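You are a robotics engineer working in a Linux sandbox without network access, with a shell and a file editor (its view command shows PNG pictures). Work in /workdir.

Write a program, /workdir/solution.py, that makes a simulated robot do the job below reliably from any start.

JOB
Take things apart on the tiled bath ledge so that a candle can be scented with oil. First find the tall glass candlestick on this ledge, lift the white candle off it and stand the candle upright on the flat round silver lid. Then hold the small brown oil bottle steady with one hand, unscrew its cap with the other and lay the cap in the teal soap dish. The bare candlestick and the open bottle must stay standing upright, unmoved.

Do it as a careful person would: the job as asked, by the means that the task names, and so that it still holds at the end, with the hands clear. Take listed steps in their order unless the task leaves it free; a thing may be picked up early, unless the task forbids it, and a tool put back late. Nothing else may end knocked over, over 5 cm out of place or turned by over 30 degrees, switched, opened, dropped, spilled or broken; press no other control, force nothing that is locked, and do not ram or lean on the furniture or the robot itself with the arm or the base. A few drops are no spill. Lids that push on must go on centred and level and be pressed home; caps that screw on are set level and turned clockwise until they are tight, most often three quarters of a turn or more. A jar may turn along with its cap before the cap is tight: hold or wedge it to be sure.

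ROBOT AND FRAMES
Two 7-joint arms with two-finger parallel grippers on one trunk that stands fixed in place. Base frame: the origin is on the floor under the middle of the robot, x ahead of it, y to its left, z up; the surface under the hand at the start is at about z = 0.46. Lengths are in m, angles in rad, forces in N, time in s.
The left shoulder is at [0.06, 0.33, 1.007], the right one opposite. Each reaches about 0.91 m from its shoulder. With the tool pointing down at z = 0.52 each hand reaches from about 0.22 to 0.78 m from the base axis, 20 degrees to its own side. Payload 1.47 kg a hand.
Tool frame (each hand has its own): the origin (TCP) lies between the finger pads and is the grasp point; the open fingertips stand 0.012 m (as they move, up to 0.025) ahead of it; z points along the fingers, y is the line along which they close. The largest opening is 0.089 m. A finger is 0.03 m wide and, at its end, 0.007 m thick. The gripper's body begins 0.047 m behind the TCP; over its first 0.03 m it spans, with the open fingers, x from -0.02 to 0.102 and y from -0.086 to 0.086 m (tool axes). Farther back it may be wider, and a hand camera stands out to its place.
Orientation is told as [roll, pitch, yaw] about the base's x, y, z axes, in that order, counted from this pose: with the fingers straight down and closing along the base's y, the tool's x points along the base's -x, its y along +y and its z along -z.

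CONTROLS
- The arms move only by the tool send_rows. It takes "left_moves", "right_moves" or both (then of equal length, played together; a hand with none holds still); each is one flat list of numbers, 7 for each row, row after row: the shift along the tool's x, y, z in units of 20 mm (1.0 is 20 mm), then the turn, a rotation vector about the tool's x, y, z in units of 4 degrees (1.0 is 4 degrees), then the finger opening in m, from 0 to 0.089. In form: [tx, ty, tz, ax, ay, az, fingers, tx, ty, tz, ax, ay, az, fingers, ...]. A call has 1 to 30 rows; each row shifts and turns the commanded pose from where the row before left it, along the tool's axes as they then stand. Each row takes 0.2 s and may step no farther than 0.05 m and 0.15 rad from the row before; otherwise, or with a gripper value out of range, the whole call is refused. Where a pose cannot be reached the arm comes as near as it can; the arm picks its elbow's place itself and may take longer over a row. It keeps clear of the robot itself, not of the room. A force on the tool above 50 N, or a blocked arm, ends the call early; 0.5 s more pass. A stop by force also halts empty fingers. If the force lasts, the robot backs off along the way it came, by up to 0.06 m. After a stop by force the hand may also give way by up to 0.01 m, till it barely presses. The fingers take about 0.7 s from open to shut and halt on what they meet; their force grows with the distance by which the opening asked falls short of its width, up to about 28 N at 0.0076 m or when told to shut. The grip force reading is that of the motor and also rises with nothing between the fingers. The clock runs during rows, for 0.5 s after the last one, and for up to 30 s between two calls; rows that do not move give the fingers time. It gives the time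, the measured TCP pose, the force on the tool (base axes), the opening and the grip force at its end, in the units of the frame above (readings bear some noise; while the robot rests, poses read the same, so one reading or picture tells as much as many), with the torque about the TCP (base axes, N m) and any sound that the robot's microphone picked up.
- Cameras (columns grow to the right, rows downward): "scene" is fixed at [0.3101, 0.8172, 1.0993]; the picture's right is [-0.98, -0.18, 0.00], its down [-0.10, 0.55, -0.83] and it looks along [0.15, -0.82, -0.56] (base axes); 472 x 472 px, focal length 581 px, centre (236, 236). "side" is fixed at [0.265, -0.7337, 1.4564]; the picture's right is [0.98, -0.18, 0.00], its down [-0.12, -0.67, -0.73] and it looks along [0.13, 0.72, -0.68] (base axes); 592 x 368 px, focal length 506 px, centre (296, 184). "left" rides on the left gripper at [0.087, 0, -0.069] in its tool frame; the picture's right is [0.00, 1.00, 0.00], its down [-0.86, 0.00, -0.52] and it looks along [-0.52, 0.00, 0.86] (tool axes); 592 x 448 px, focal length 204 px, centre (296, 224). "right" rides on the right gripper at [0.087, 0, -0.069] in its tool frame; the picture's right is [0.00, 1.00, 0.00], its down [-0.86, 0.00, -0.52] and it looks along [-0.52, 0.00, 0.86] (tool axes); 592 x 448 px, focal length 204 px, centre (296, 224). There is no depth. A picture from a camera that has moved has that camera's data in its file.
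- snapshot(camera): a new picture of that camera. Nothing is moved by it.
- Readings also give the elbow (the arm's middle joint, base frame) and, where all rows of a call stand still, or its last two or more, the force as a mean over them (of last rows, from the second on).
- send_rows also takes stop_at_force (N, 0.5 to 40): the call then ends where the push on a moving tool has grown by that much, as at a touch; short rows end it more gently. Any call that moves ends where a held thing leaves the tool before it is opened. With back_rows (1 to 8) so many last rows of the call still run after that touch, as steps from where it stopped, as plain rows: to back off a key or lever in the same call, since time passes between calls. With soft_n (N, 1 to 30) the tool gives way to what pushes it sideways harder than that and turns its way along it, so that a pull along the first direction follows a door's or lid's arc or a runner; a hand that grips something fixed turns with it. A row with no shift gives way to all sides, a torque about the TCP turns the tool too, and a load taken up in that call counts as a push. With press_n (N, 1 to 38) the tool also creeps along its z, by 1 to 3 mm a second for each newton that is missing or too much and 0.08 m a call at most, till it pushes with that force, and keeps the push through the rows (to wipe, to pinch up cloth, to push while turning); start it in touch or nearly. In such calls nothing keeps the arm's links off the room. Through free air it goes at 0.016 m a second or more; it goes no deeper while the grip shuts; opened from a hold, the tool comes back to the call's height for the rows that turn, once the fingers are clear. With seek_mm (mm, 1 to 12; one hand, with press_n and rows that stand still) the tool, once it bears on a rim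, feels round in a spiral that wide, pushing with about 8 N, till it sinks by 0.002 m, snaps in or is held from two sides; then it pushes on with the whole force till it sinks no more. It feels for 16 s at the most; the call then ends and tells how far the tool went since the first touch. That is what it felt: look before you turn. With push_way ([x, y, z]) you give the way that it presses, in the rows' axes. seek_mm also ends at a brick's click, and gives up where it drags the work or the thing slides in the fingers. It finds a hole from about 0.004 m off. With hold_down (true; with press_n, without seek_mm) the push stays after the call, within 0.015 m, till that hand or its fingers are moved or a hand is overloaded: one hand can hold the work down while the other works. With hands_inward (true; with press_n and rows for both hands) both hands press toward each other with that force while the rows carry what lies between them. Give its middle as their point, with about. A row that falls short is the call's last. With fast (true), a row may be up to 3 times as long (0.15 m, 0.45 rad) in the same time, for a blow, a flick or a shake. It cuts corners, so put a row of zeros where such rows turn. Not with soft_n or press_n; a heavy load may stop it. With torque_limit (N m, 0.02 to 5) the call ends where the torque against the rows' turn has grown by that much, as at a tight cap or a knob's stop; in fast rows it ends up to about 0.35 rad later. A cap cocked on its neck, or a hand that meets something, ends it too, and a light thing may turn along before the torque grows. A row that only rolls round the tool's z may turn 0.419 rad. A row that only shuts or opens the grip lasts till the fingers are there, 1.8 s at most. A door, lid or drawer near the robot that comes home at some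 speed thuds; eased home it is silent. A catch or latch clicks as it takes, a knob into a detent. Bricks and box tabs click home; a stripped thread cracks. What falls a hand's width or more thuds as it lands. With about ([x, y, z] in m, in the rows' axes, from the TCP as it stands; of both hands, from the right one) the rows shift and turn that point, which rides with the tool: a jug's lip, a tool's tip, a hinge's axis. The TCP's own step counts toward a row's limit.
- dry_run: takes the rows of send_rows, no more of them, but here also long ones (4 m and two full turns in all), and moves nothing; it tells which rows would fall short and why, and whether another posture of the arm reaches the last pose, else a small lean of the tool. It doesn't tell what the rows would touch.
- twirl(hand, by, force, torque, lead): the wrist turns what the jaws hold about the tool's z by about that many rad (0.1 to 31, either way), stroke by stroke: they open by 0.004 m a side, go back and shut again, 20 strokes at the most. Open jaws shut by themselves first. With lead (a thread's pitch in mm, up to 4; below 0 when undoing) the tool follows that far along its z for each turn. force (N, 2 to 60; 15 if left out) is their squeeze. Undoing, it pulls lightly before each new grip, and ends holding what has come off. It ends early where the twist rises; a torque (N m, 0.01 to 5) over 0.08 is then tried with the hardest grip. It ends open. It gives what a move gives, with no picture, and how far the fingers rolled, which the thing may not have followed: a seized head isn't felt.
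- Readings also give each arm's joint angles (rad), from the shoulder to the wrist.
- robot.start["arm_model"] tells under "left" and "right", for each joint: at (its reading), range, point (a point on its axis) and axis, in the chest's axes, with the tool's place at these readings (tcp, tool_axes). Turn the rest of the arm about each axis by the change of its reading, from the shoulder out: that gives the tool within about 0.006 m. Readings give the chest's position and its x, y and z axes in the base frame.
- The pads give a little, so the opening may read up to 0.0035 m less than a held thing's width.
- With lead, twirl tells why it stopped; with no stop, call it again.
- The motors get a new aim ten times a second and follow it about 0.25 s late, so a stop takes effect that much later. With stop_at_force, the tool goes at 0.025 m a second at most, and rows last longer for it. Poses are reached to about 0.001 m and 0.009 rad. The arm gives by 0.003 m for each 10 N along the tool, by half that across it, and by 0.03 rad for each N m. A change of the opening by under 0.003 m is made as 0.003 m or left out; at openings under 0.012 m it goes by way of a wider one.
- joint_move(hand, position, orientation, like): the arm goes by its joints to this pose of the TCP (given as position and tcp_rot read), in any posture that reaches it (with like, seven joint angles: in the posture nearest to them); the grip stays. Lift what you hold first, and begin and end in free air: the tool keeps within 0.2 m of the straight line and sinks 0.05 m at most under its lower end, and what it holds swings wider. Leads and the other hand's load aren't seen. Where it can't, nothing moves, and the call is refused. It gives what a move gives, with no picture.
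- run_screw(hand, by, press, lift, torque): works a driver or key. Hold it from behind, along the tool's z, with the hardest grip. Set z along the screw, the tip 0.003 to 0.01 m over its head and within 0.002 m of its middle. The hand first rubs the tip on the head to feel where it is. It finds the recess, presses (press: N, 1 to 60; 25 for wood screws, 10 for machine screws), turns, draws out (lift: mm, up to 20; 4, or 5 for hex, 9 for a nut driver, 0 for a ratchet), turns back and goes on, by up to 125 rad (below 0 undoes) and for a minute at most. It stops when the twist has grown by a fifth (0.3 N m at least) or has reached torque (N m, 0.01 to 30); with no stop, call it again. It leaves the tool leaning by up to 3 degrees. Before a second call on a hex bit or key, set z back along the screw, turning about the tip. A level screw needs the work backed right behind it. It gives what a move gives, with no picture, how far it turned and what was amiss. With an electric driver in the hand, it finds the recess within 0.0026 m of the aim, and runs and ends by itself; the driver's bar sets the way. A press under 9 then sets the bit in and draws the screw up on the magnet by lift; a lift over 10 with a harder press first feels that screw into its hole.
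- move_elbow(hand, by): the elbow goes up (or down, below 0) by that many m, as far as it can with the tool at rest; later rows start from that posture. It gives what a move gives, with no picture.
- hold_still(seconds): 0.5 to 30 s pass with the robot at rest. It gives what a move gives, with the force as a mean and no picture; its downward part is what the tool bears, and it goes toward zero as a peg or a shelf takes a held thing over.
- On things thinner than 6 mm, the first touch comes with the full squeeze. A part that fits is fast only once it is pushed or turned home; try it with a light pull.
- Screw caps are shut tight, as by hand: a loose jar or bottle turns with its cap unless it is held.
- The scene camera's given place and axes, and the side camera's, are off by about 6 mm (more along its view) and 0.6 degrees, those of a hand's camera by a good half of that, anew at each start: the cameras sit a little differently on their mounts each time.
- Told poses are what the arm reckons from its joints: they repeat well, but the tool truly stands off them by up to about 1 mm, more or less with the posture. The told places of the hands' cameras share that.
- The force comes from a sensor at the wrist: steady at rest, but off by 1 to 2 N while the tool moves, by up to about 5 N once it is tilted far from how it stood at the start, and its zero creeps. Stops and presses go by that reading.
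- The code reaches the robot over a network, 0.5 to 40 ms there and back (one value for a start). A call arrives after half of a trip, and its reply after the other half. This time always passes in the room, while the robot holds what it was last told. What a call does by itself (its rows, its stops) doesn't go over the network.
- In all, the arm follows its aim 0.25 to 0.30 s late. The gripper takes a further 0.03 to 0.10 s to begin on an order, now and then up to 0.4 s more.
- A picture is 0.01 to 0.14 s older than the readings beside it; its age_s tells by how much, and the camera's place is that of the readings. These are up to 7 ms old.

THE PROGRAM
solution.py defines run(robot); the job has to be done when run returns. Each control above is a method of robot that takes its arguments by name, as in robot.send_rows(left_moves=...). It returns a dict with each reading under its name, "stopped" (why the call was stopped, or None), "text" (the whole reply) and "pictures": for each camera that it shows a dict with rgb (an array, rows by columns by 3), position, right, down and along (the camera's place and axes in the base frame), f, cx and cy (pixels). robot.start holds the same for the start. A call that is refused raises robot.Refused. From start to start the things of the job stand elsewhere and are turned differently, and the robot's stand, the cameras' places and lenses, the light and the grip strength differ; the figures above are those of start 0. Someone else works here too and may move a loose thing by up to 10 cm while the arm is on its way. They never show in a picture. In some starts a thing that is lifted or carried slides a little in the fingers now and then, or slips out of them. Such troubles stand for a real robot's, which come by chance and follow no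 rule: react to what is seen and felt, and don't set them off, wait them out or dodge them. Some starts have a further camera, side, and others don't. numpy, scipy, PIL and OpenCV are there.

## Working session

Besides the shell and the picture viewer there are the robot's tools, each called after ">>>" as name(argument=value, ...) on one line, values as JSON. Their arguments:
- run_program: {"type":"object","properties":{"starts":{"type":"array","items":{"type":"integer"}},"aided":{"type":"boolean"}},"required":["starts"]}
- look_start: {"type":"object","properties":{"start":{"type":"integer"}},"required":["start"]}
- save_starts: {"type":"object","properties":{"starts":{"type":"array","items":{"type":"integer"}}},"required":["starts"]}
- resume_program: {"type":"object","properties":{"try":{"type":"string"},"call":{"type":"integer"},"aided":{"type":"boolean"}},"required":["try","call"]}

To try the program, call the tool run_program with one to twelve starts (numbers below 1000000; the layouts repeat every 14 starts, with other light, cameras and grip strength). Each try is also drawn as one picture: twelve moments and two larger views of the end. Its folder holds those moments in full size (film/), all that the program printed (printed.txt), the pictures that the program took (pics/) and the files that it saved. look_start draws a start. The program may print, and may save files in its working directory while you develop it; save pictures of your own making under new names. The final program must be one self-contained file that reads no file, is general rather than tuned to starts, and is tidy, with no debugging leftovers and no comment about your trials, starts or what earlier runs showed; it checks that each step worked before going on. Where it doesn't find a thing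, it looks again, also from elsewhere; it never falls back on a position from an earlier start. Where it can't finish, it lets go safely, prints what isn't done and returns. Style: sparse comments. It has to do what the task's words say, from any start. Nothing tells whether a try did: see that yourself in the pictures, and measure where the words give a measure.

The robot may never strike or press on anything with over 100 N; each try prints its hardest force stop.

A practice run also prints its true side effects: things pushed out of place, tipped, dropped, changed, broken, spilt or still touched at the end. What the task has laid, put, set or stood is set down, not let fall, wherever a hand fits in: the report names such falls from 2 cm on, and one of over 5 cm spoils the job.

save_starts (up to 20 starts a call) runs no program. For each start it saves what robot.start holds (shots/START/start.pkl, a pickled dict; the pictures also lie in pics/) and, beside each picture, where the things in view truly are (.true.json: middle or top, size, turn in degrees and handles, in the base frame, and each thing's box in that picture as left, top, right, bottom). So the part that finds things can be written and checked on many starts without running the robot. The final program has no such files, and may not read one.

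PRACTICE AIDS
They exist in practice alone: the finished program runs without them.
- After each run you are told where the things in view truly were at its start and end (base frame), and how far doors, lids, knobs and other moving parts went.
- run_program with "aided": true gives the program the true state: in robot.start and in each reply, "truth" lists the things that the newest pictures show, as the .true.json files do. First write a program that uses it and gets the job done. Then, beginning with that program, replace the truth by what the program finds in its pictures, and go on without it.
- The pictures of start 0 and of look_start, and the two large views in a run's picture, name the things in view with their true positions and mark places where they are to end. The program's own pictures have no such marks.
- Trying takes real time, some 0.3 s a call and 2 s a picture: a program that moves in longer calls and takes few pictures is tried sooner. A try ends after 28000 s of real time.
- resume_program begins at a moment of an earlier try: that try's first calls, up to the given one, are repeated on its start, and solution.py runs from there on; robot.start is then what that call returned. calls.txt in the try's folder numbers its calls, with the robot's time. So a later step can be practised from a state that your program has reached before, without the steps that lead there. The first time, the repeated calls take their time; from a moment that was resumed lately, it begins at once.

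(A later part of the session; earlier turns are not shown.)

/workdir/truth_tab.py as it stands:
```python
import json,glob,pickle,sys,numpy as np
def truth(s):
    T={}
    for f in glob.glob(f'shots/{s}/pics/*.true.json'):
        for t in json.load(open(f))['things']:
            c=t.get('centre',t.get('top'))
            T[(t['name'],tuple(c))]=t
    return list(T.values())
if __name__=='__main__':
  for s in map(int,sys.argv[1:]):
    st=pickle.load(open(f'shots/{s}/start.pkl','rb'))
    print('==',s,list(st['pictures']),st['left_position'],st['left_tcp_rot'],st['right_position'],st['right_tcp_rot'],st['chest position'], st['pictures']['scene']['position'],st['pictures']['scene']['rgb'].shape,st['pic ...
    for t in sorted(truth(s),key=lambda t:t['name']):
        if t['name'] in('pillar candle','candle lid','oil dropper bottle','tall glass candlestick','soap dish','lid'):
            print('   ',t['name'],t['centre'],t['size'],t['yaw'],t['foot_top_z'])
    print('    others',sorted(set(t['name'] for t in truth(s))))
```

View /workdir/m_scene.png

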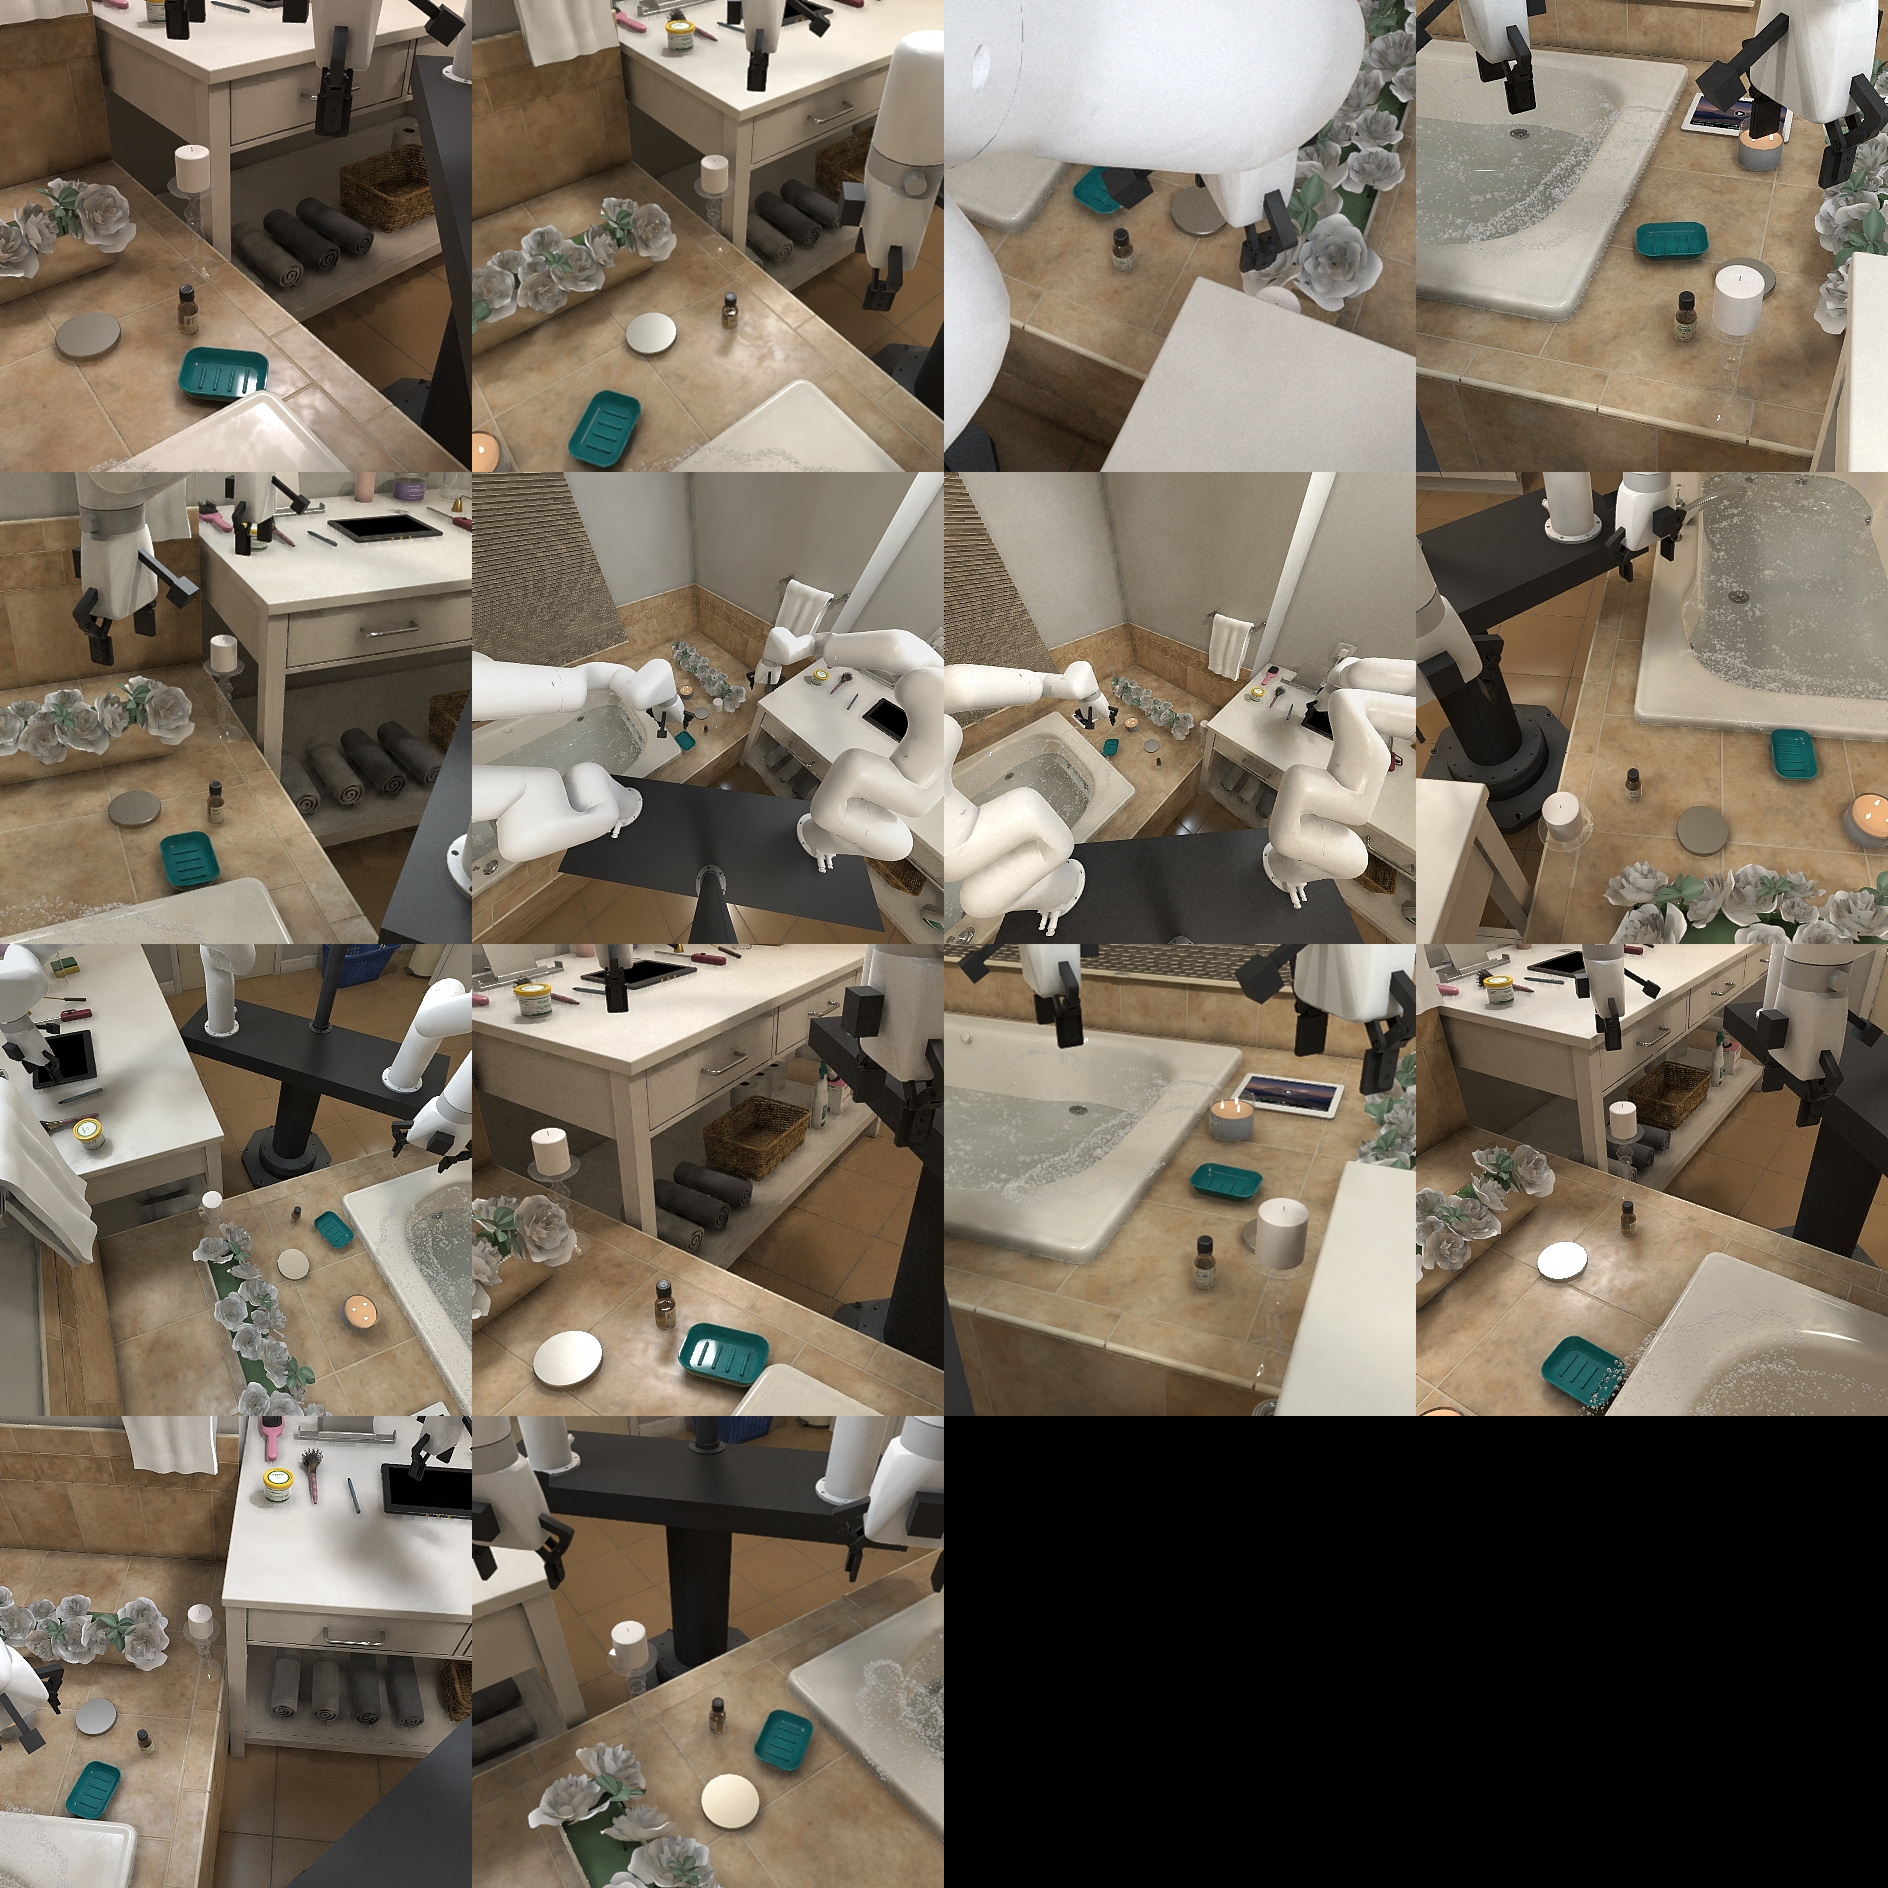

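View /workdir/m_right.png

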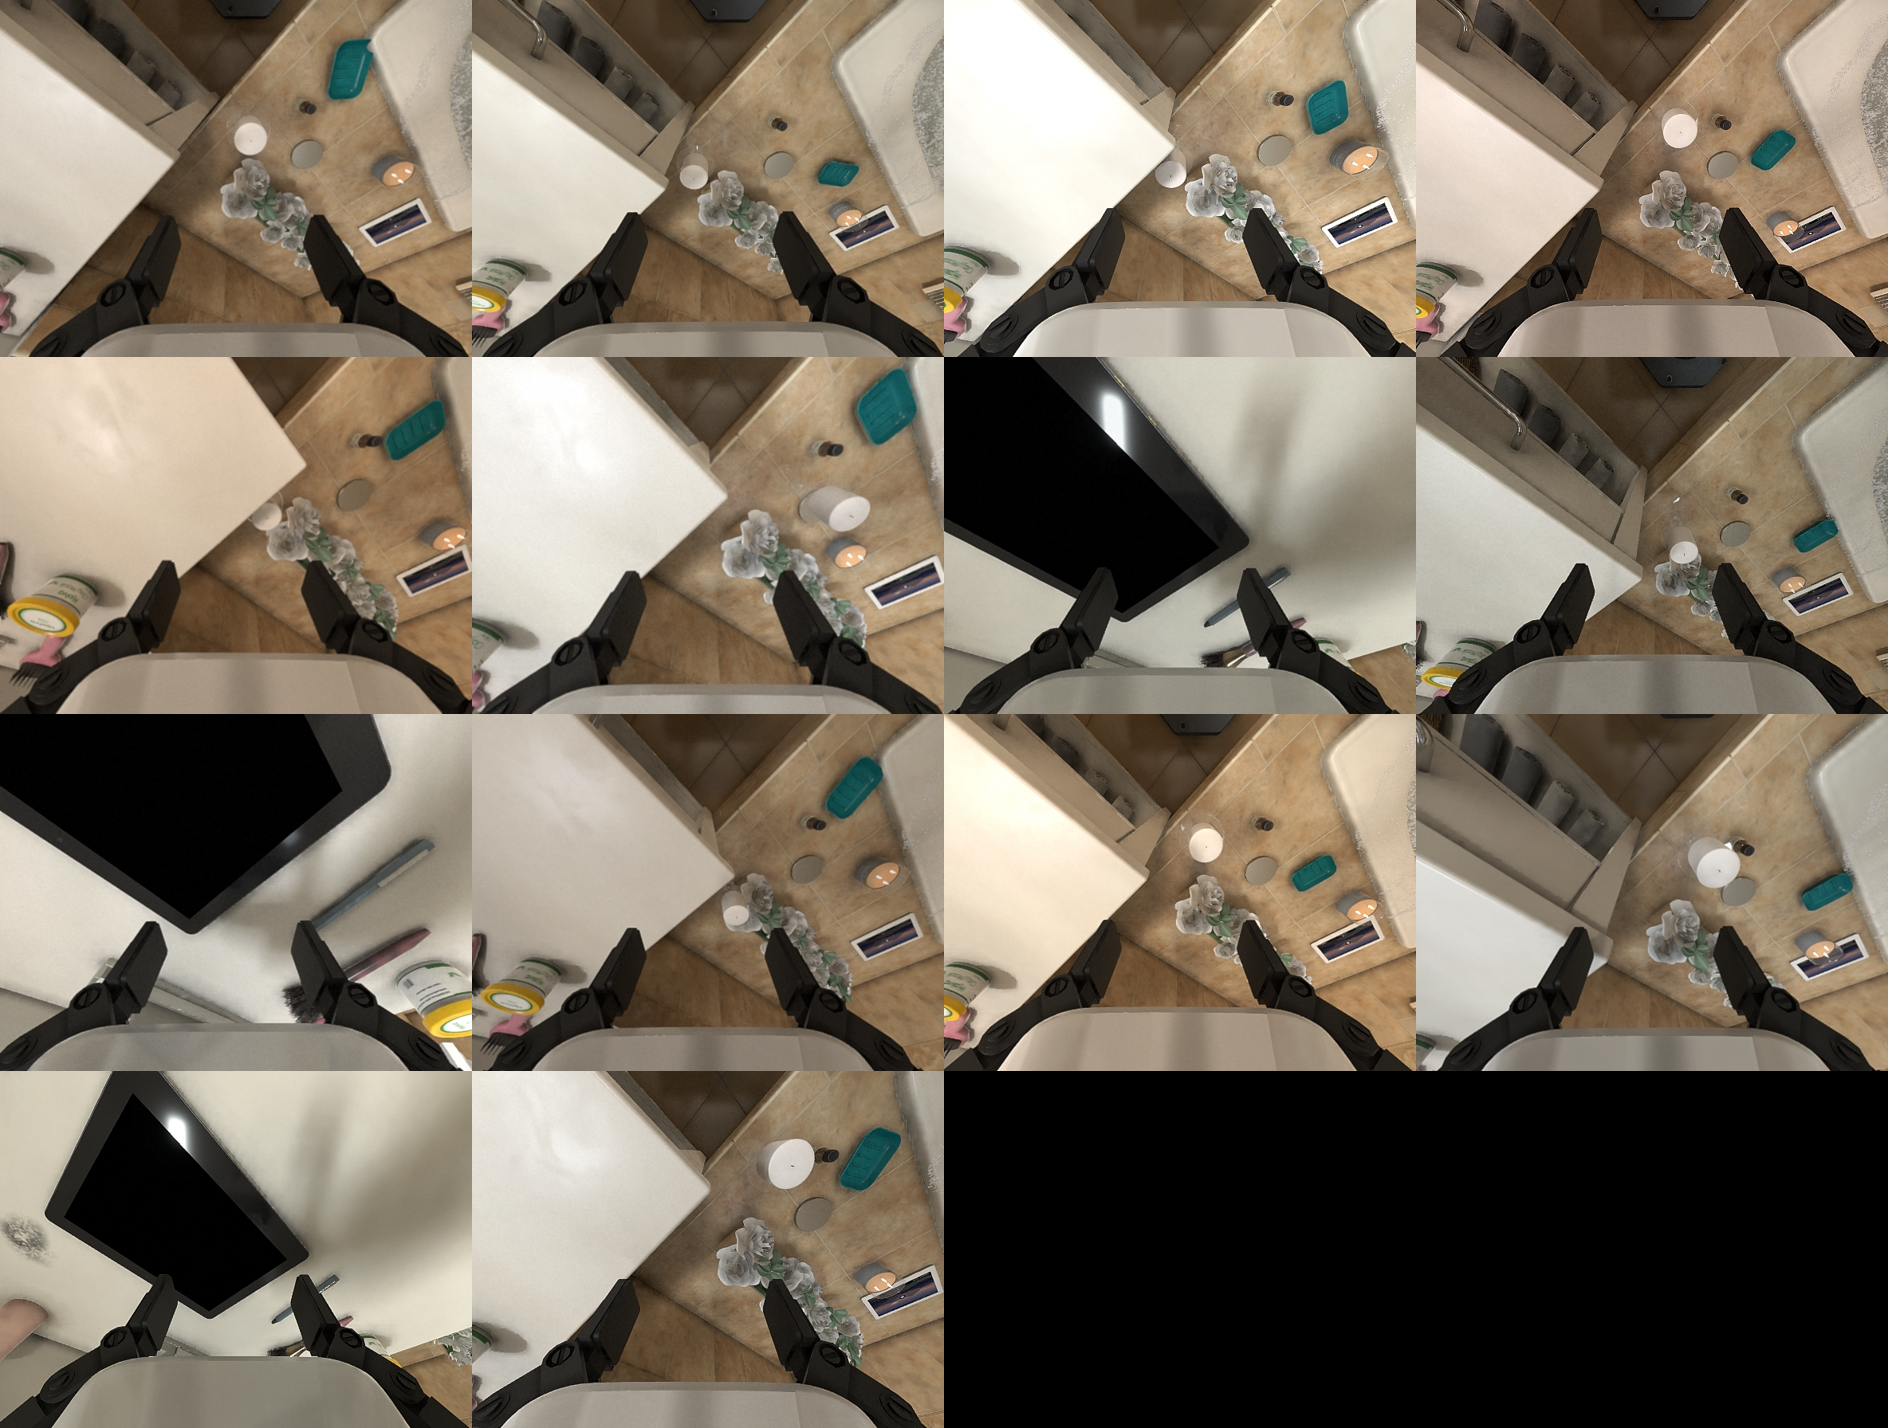

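View /workdir/m_left.png

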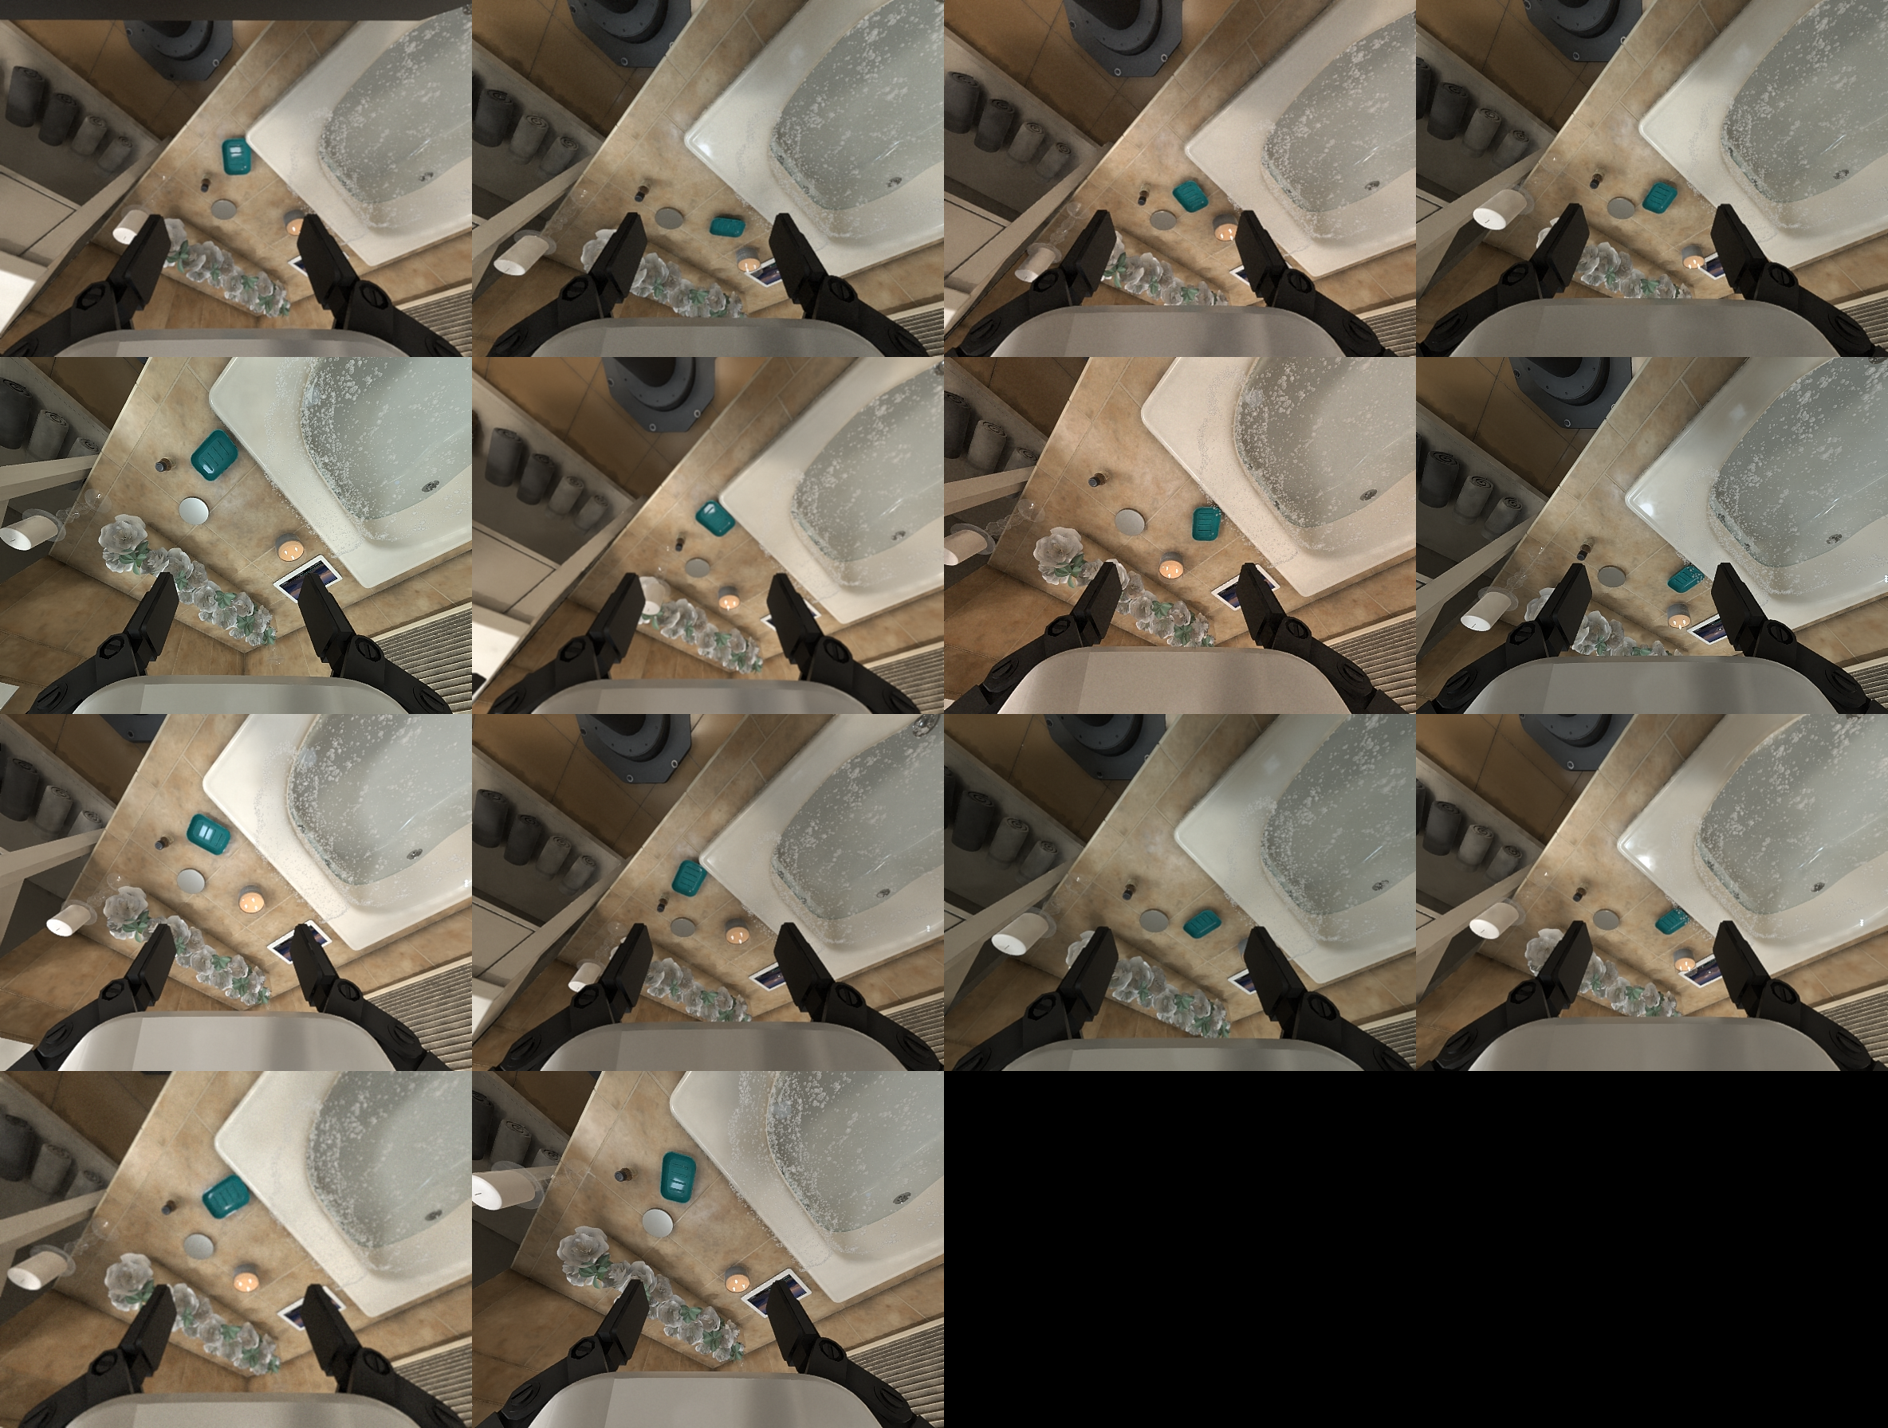

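```bash
cd /workdir; python3 - <<'E'
from truth_tab import *
c,s_=np.cos(np.radians(-45)),np.sin(np.radians(-45))
R=np.array([[c,s_],[-s_,c]])
for s in range(14):
    T=truth(s)
    lid=[t for t in T if t['name']=='candle lid'][0]
    o=np.array(lid['centre'][:2])
    print('==',s,'lid',o,'robot in room',np.round(R@(-o),3))
    for t in sorted(T,key=lambda t:t['name']):
        p=np.array(t.get('centre',t.get('top')))
        if s in(0,12) or t['name'] in('soap on dish','pillar candle'):
            print('   ',t['name'],np.round(R@(p[:2]-o),3),p,t.get('size'),t.get('yaw'),t.get('foot_top_z'))
E
```

```text
== 0 lid [0.658 0.191] robot in room [-0.33 -0.6 ]
    candle lid [0. 0.] [0.658 0.191 0.466] [0.1, 0.1, 0.012] -45.0 [0.46, 0.472]
    clay mask jar [ 0.45 -0.4 ] [ 0.693 -0.41   0.825] [0.064, 0.064, 0.049] -125.0 [0.8, 0.849]
    hand towel [ 0.503 -0.153] [ 0.906 -0.273  0.986] None None None
    leaf sprig [ 0.16  -0.042] [0.741 0.048 0.57 ] [0.065, 0.072, 0.154] -45.0 [0.493, 0.647]
    lid [-0.07  -0.141] [0.509 0.141 0.534] [0.024, 0.024, 0.018] -45.0 [0.525, 0.543]
    lid [ 0.45 -0.4 ] [ 0.693 -0.41   0.848] [0.072, 0.072, 0.01] -125.0 [0.843, 0.853]
    oil dropper bottle [-0.07  -0.141] [0.509 0.141 0.5  ] [0.032, 0.032, 0.08] -45.0 [0.46, 0.54]
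    pillar candle [ 0.058 -0.235] [ 0.533 -0.016  0.666] [0.055, 0.055, 0.062] 20.0 [0.635, 0.697]
    silk rose [ 0.148 -0.105] [0.689 0.012 0.559] [0.083, 0.116, 0.132] -45.0 [0.493, 0.624]
    silk rose [ 0.236 -0.088] [ 0.763 -0.038  0.553] [0.109, 0.113, 0.12] -45.0 [0.493, 0.613]
    silk rose [0.167 0.001] [0.777 0.074 0.56 ] [0.092, 0.06, 0.135] -45.0 [0.493, 0.628]
    silk rose [0.148 0.066] [0.81  0.133 0.551] [0.107, 0.085, 0.117] -45.0 [0.493, 0.61]
    soap dish [-0.195 -0.126] [0.431 0.24  0.472] [0.125, 0.09, 0.024] -177.0 [0.46, 0.484]
    soap on dish [-0.195 -0.126] [0.431 0.24  0.47 ] [0.091, 0.056] -177.0 None
    tall glass candlestick [ 0.058 -0.235] [ 0.533 -0.016  0.548] [0.086, 0.086, 0.175] 20.0 [0.46, 0.635]
== 1 lid [0.693 0.156] robot in room [-0.38 -0.6 ]
    pillar candle [ 0.129 -0.255] [ 0.604 -0.116  0.666] [0.055, 0.055, 0.062] -149.0 [0.635, 0.697]
    soap on dish [-0.125  0.166] [0.722 0.362 0.47 ] [0.091, 0.056] -100.0 None
== 2 lid [0.693 0.156] robot in room [-0.38 -0.6 ]
    pillar candle [ 0.187 -0.25 ] [ 0.648 -0.153  0.666] [0.055, 0.055, 0.062] 89.0 [0.635, 0.697]
    soap on dish [-0.156 -0.016] [0.571 0.255 0.47 ] [0.091, 0.056] -146.0 None
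== 3 lid [0.693 0.156] robot in room [-0.38 -0.6 ]
    pillar candle [ 0.011 -0.259] [ 0.518 -0.035  0.666] [0.055, 0.055, 0.062] -147.0 [0.635, 0.697]
    soap on dish [-0.136  0.055] [0.636 0.291 0.47 ] [0.091, 0.056] 152.0 None
== 4 lid [0.693 0.156] robot in room [-0.38 -0.6 ]
    pillar candle [ 0.197 -0.243] [ 0.661 -0.155  0.666] [0.055, 0.055, 0.062] -175.0 [0.635, 0.697]
    soap on dish [-0.174 -0.061] [0.527 0.236 0.47 ] [0.091, 0.056] 131.0 None
== 5 lid [0.693 0.156] robot in room [-0.38 -0.6 ]
    pillar candle [ 0.024 -0.129] [0.619 0.048 0.666] [0.055, 0.055, 0.062] -173.0 [0.635, 0.697]
    soap on dish [-0.202 -0.109] [0.473 0.222 0.47 ] [0.091, 0.056] -133.0 None
== 6 lid [0.728 0.12 ] robot in room [-0.43 -0.6 ]
    pillar candle [ 0.198 -0.252] [ 0.69  -0.198  0.666] [0.055, 0.055, 0.062] 74.0 [0.635, 0.697]
    soap on dish [-0.18   0.178] [0.727 0.373 0.47 ] [0.091, 0.056] -1.0 None
== 7 lid [0.693 0.156] robot in room [-0.38 -0.6 ]
    pillar candle [ 0.091 -0.226] [ 0.597 -0.068  0.666] [0.055, 0.055, 0.062] -56.0 [0.635, 0.697]
    soap on dish [-0.185  0.187] [0.694 0.419 0.47 ] [0.091, 0.056] 138.0 None
== 8 lid [0.693 0.227] robot in room [-0.33  -0.651]
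    pillar candle [ 0.196 -0.183] [ 0.702 -0.041  0.666] [0.055, 0.055, 0.062] -45.0 [0.635, 0.697]
    soap on dish [-0.171 -0.059] [0.53  0.306 0.47 ] [0.091, 0.056] 60.0 None
== 9 lid [0.728 0.191] robot in room [-0.38 -0.65]
    pillar candle [ 0.195 -0.182] [ 0.737 -0.076  0.666] [0.055, 0.055, 0.062] -45.0 [0.635, 0.697]
    soap on dish [-0.186 -0.129] [0.505 0.231 0.47 ] [0.091, 0.056] -27.0 None
== 10 lid [0.658 0.191] robot in room [-0.33 -0.6 ]
    pillar candle [ 0.054 -0.257] [ 0.515 -0.029  0.666] [0.055, 0.055, 0.062] -70.0 [0.635, 0.697]
    soap on dish [-0.113  0.119] [0.662 0.355 0.47 ] [0.091, 0.056] -48.0 None
== 11 lid [0.728 0.12 ] robot in room [-0.43 -0.6 ]
    pillar candle [ 0.001 -0.245] [ 0.555 -0.054  0.666] [0.055, 0.055, 0.062] -65.0 [0.635, 0.697]
    soap on dish [-0.18   0.177] [0.726 0.372 0.47 ] [0.091, 0.056] -46.0 None
== 12 lid [0.764 0.156] robot in room [-0.43  -0.651]
    candle lid [0. 0.] [0.764 0.156 0.466] [0.1, 0.1, 0.012] -45.0 [0.46, 0.472]
    charging stand [ 0.745 -0.571] [ 0.887 -0.774  0.869] [0.254, 0.11, 0.137] -135.0 [0.8, 0.937]
    clay mask jar [ 0.45 -0.4 ] [ 0.799 -0.445  0.825] [0.064, 0.064, 0.049] -125.0 [0.8, 0.849]
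    first table drawer [ 0.324 -0.584] [ 0.58  -0.486  0.682] None None None
    lid [ 0.45 -0.4 ] [ 0.799 -0.445  0.848] [0.072, 0.072, 0.01] -125.0 [0.843, 0.853]
    lid [-0.07  -0.141] [0.615 0.106 0.534] [0.024, 0.024, 0.018] -45.0 [0.525, 0.543]
    makeup brush [ 0.51  -0.486] [ 0.781 -0.548  0.816] [0.173, 0.031, 0.031] -41.0 [0.8, 0.831]
    oil dropper bottle [-0.07  -0.141] [0.615 0.106 0.5  ] [0.032, 0.032, 0.08] -45.0 [0.46, 0.54]
    pillar candle [ 0.16  -0.249] [ 0.701 -0.133  0.666] [0.055, 0.055, 0.062] 15.0 [0.635, 0.697]
    pillar candle [ 0.79 -0.87] [ 0.707 -1.018  0.845] [0.055, 0.055, 0.09] -45.0 [0.8, 0.89]
    second table drawer [ 0.324 -1.055] [ 0.247 -0.819  0.682] None None None
    soap dish [-0.184 -0.048] [0.6   0.252 0.472] [0.125, 0.09, 0.024] -59.0 [0.46, 0.484]
    soap on dish [-0.184 -0.048] [0.6   0.252 0.47 ] [0.091, 0.056] -59.0 None
    stylus [ 0.464 -0.58 ] [ 0.682 -0.582  0.805] [0.127, 0.01, 0.01] -37.0 [0.8, 0.81]
    tablet [ 0.495 -0.771] [ 0.569 -0.739  0.805] [0.239, 0.184, 0.009] -137.0 [0.8, 0.809]
    tall glass candlestick [ 0.16  -0.249] [ 0.701 -0.133  0.548] [0.086, 0.086, 0.175] 15.0 [0.46, 0.635]
== 13 lid [0.658 0.191] robot in room [-0.33 -0.6 ]
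    pillar candle [ 0.04  -0.242] [ 0.515 -0.008  0.666] [0.055, 0.055, 0.062] -30.0 [0.635, 0.697]
    soap on dish [-0.152 -0.04 ] [0.522 0.27  0.47 ] [0.091, 0.056] 167.0 None
```

```bash
cd /workdir; cat > lib.py <<'E'
import numpy as np, cv2, pickle, json, glob
from scipy.spatial.transform import Rotation as Rot
def load(s): return pickle.load(open(f'/workdir/shots/{s}/start.pkl','rb'))
def proj(p,X):
    d=np.asarray(X,float)-np.array(p['position'])
    z=d@np.array(p['along'])
    return np.stack([p['cx']+p['f']*(d@np.array(p['right']))/z,p['cy']+p['f']*(d@np.array(p['down']))/z],-1),z
def ray(p,u,v):
    return np.array(p['along'])+(u-p['cx'])/p['f']*np.array(p['right'])+(v-p['cy'])/p['f']*np.array(p['down'])
def onz(p,u,v,z):
    r=ray(p,u,v); o=np.array(p['position']); return o+r*(z-o[2])/r[2]
def ortho(p,z,x0,x1,y0,y1,res):
    xs=np.arange(x1,x0,-res); ys=np.arange(y1,y0,-res)
    X=np.stack(np.meshgrid(xs,ys,indexing='ij')+(np.full((len(xs),len(ys)),z),),-1)
    uv,d=proj(p,X); uv[d<=0]=-100
    return cv2.remap(p['rgb'],(uv[...,0]-.5).astype('f4'),(uv[...,1]-.5).astype('f4'),cv2.INTER_CUBIC)
def grid(im,x1,y1,res,step=.1):
    im=im.copy()
    for x in np.arange(-1,2,step):
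        r=int(round((x1-x)/res))
        if 0<=r<im.shape[0]: cv2.line(im,(0,r),(im.shape[1],r),(0,0,255),1); cv2.putText(im,f'{x:.1f}',(2,r-2),0,.4,(255,255,0))
    for y in np.arange(-1,2,step):
        c=int(round((y1-y)/res))
        if 0<=c<im.shape[1]: cv2.line(im,(c,0),(c,im.shape[0]),(0,0,255),1); cv2.putText(im,f'{y:.1f}',(c+2,12),0,.4,(255,255,0))
    return im
def save(n,im): cv2.imwrite(n,im[...,::-1])
E
python3 - <<'E'
from lib import *
r=.0015
a=grid(ortho(load(4)['pictures']['left'],.46,0.1,1.1,-.4,.7,r),1.1,.7,r)
b=grid(ortho(load(3)['pictures']['right'],.80,0.1,1.1,-.7,.4,r),1.1,.4,r)
c=grid(ortho(load(3)['pictures']['right'],.46,0.1,1.1,-.4,.7,r),1.1,.7,r)
d=grid(ortho(load(5)['pictures']['scene'],.74,-.2,.8,-.55,.55,r),.8,.55,r)
h=min(x.shape[0] for x in (a,b,c,d)); w=min(x.shape[1] for x in (a,b,c,d))
save('o.png',np.vstack([np.hstack([a[:h,:w],b[:h,:w]]),np.hstack([c[:h,:w],d[:h,:w]])]))
E
```

```text
(no output)
```

View /workdir/o.png

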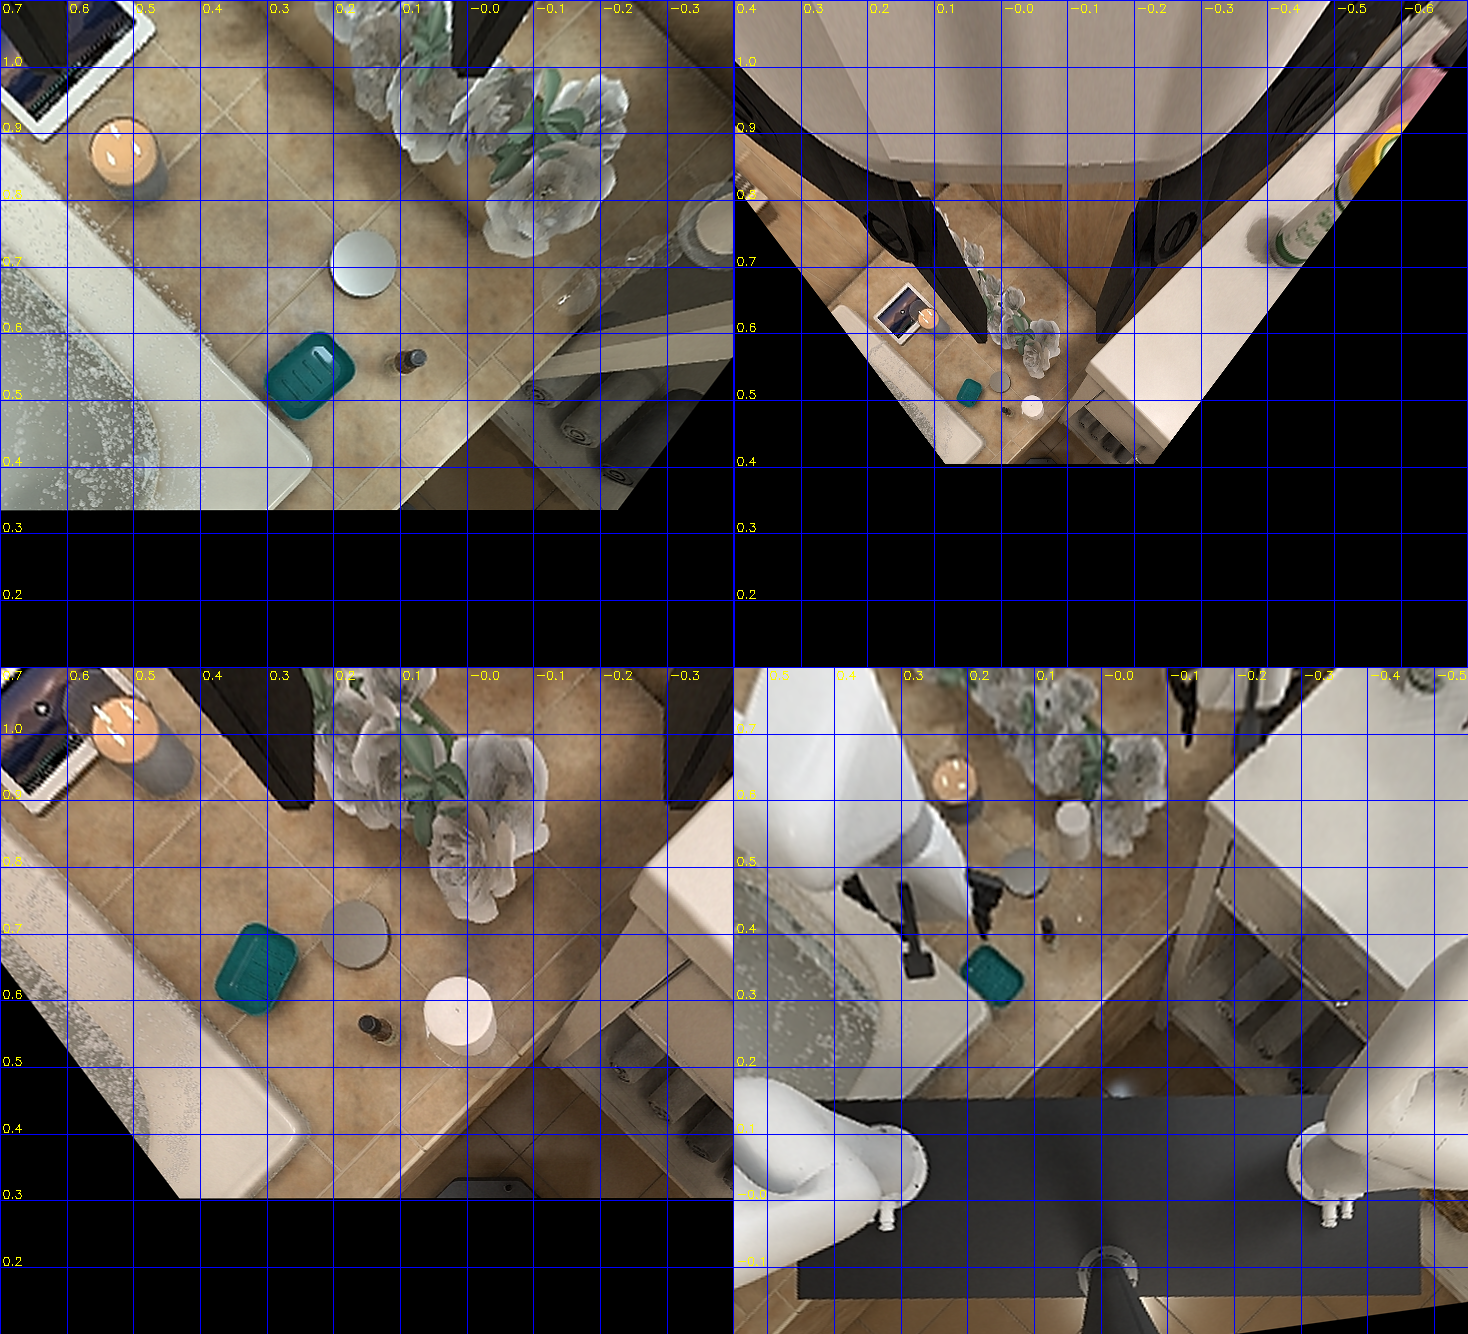

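```bash
mkdir -p /workdir/dev; cd /workdir; cat > dev/base.py <<'E'
import numpy as np, pickle
from scipy.spatial.transform import Rotation as Rot
R0=np.diag([-1.,1.,-1.])
def rotof(rpy): return Rot.from_euler('xyz',rpy).as_matrix()@R0
def rpyof(R): return Rot.from_matrix(R@R0).as_euler('xyz')
def aim(az,dip):
    "tool z at azimuth az, dip below level; camera on the upper/far side"
    az,dip=np.radians([az,dip])
    z=np.array([np.cos(az)*np.cos(dip),np.sin(az)*np.cos(dip),-np.sin(dip)])
    x=np.array([np.cos(az)*np.sin(dip),np.sin(az)*np.sin(dip),np.cos(dip)])
    return np.stack([x,np.cross(z,x),z],1)
class B:
    def __init__(s,robot):
        s.r=robot; s.last=dict(robot.start); s.log=[]; s.w={h:s.last[h+'_gripper_width'] for h in('left','right')}
    def up(s,o):
        s.last.update(o); return o
    def pose(s,h): return np.array(s.last[h+'_position']),rotof(s.last[h+'_tcp_rot'])
    def rows(s,h,p,R,w,step=.04,turn=.12):
        p0,Ra=s.pose(h); p=np.array(p,float)
        rv=Rot.from_matrix(Ra.T@R).as_rotvec()
        n=int(max(1,np.ceil(np.linalg.norm(p-p0)/step),np.ceil(np.linalg.norm(rv)/turn)))
        out=[]
        for i in range(n):
            Ri=Ra@Rot.from_rotvec(rv*i/n).as_matrix()
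            out.append(list(Ri.T@(p-p0)/n/.02)+list(np.degrees(rv)/n/4)+[w])
        return out
    def go(s,h,p,R=None,w=None,step=.04,turn=.12,**k):
        if R is None: R=s.pose(h)[1]
        if w is not None: s.w[h]=w
        rows=s.rows(h,p,R,min(s.w[h],.089),step,turn)
        for i in range(0,len(rows),30):
            o=s.up(s.r.send_rows(**{h+'_moves':[float(x) for r in rows[i:i+30] for x in r]},**k))
            if o['stopped']: print('STOP',o['stopped']); break
        print(h,'go',np.round(p,3),'->',o[h+'_position'],'q',o[h+'_joint angles'],'F',o[h+'_force'],'w',o[h+'_gripper_width'])
        return o
    def grip(s,h,w):
        s.w[h]=w
        o=s.up(s.r.send_rows(**{h+'_moves':[0,0,0,0,0,0,w]}))
        print(h,'grip',w,o[h+'_gripper_width'],o[h+'_finger_force'],'F',o[h+'_force'],o[h+'_moment'])
        return o
    def snap(s,cam,tag=''):
        o=s.r.snapshot(camera=cam)
        d={k:v for k,v in s.last.items() if k not in('pictures','arm_model','text')}
        d['pic']=o['pictures'][cam]; d['cam']=cam; d['tag']=tag; d['truth']=o.get('truth')
        s.log.append(d); pickle.dump(s.log,open('log.pkl','wb'))
        return o
E
cat > dev/p1.py <<'E'
def run(robot):
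    b=B(robot)
    o=b.go('left',[.40,.25,.88])
    print(o['text']); print({k:type(v) for k,v in o.items()}, list(o['pictures']))
    o=b.snap('scene'); print(o['text'],list(o))
    try:
        o=robot.dry_run(left_moves=[-40,0,0,0,0,0,.089]); print(o)
        o=robot.dry_run(left_moves=[-2,0,0,0,0,0,.089]); print(o)
        o=robot.dry_run(left_moves=[-6,-14,0,0,0,0,.089]); print(o)
    except robot.Refused as e: print('refused',e)
    b.go('left',[.48,.30,.70])
    for w in (.089,.06,.034,.024):
        b.grip('left',w); b.snap('scene','w'); b.snap('left','w')
    for yaw in (45,90,135):
        b.go('left',[.48,.30,.70],rotof([0,0,np.radians(yaw)]))
        for w in (.089,.034):
            b.grip('left',w); b.snap('scene','w')
E
cat dev/base.py dev/p1.py > solution.py
```

```text
(no output)
```

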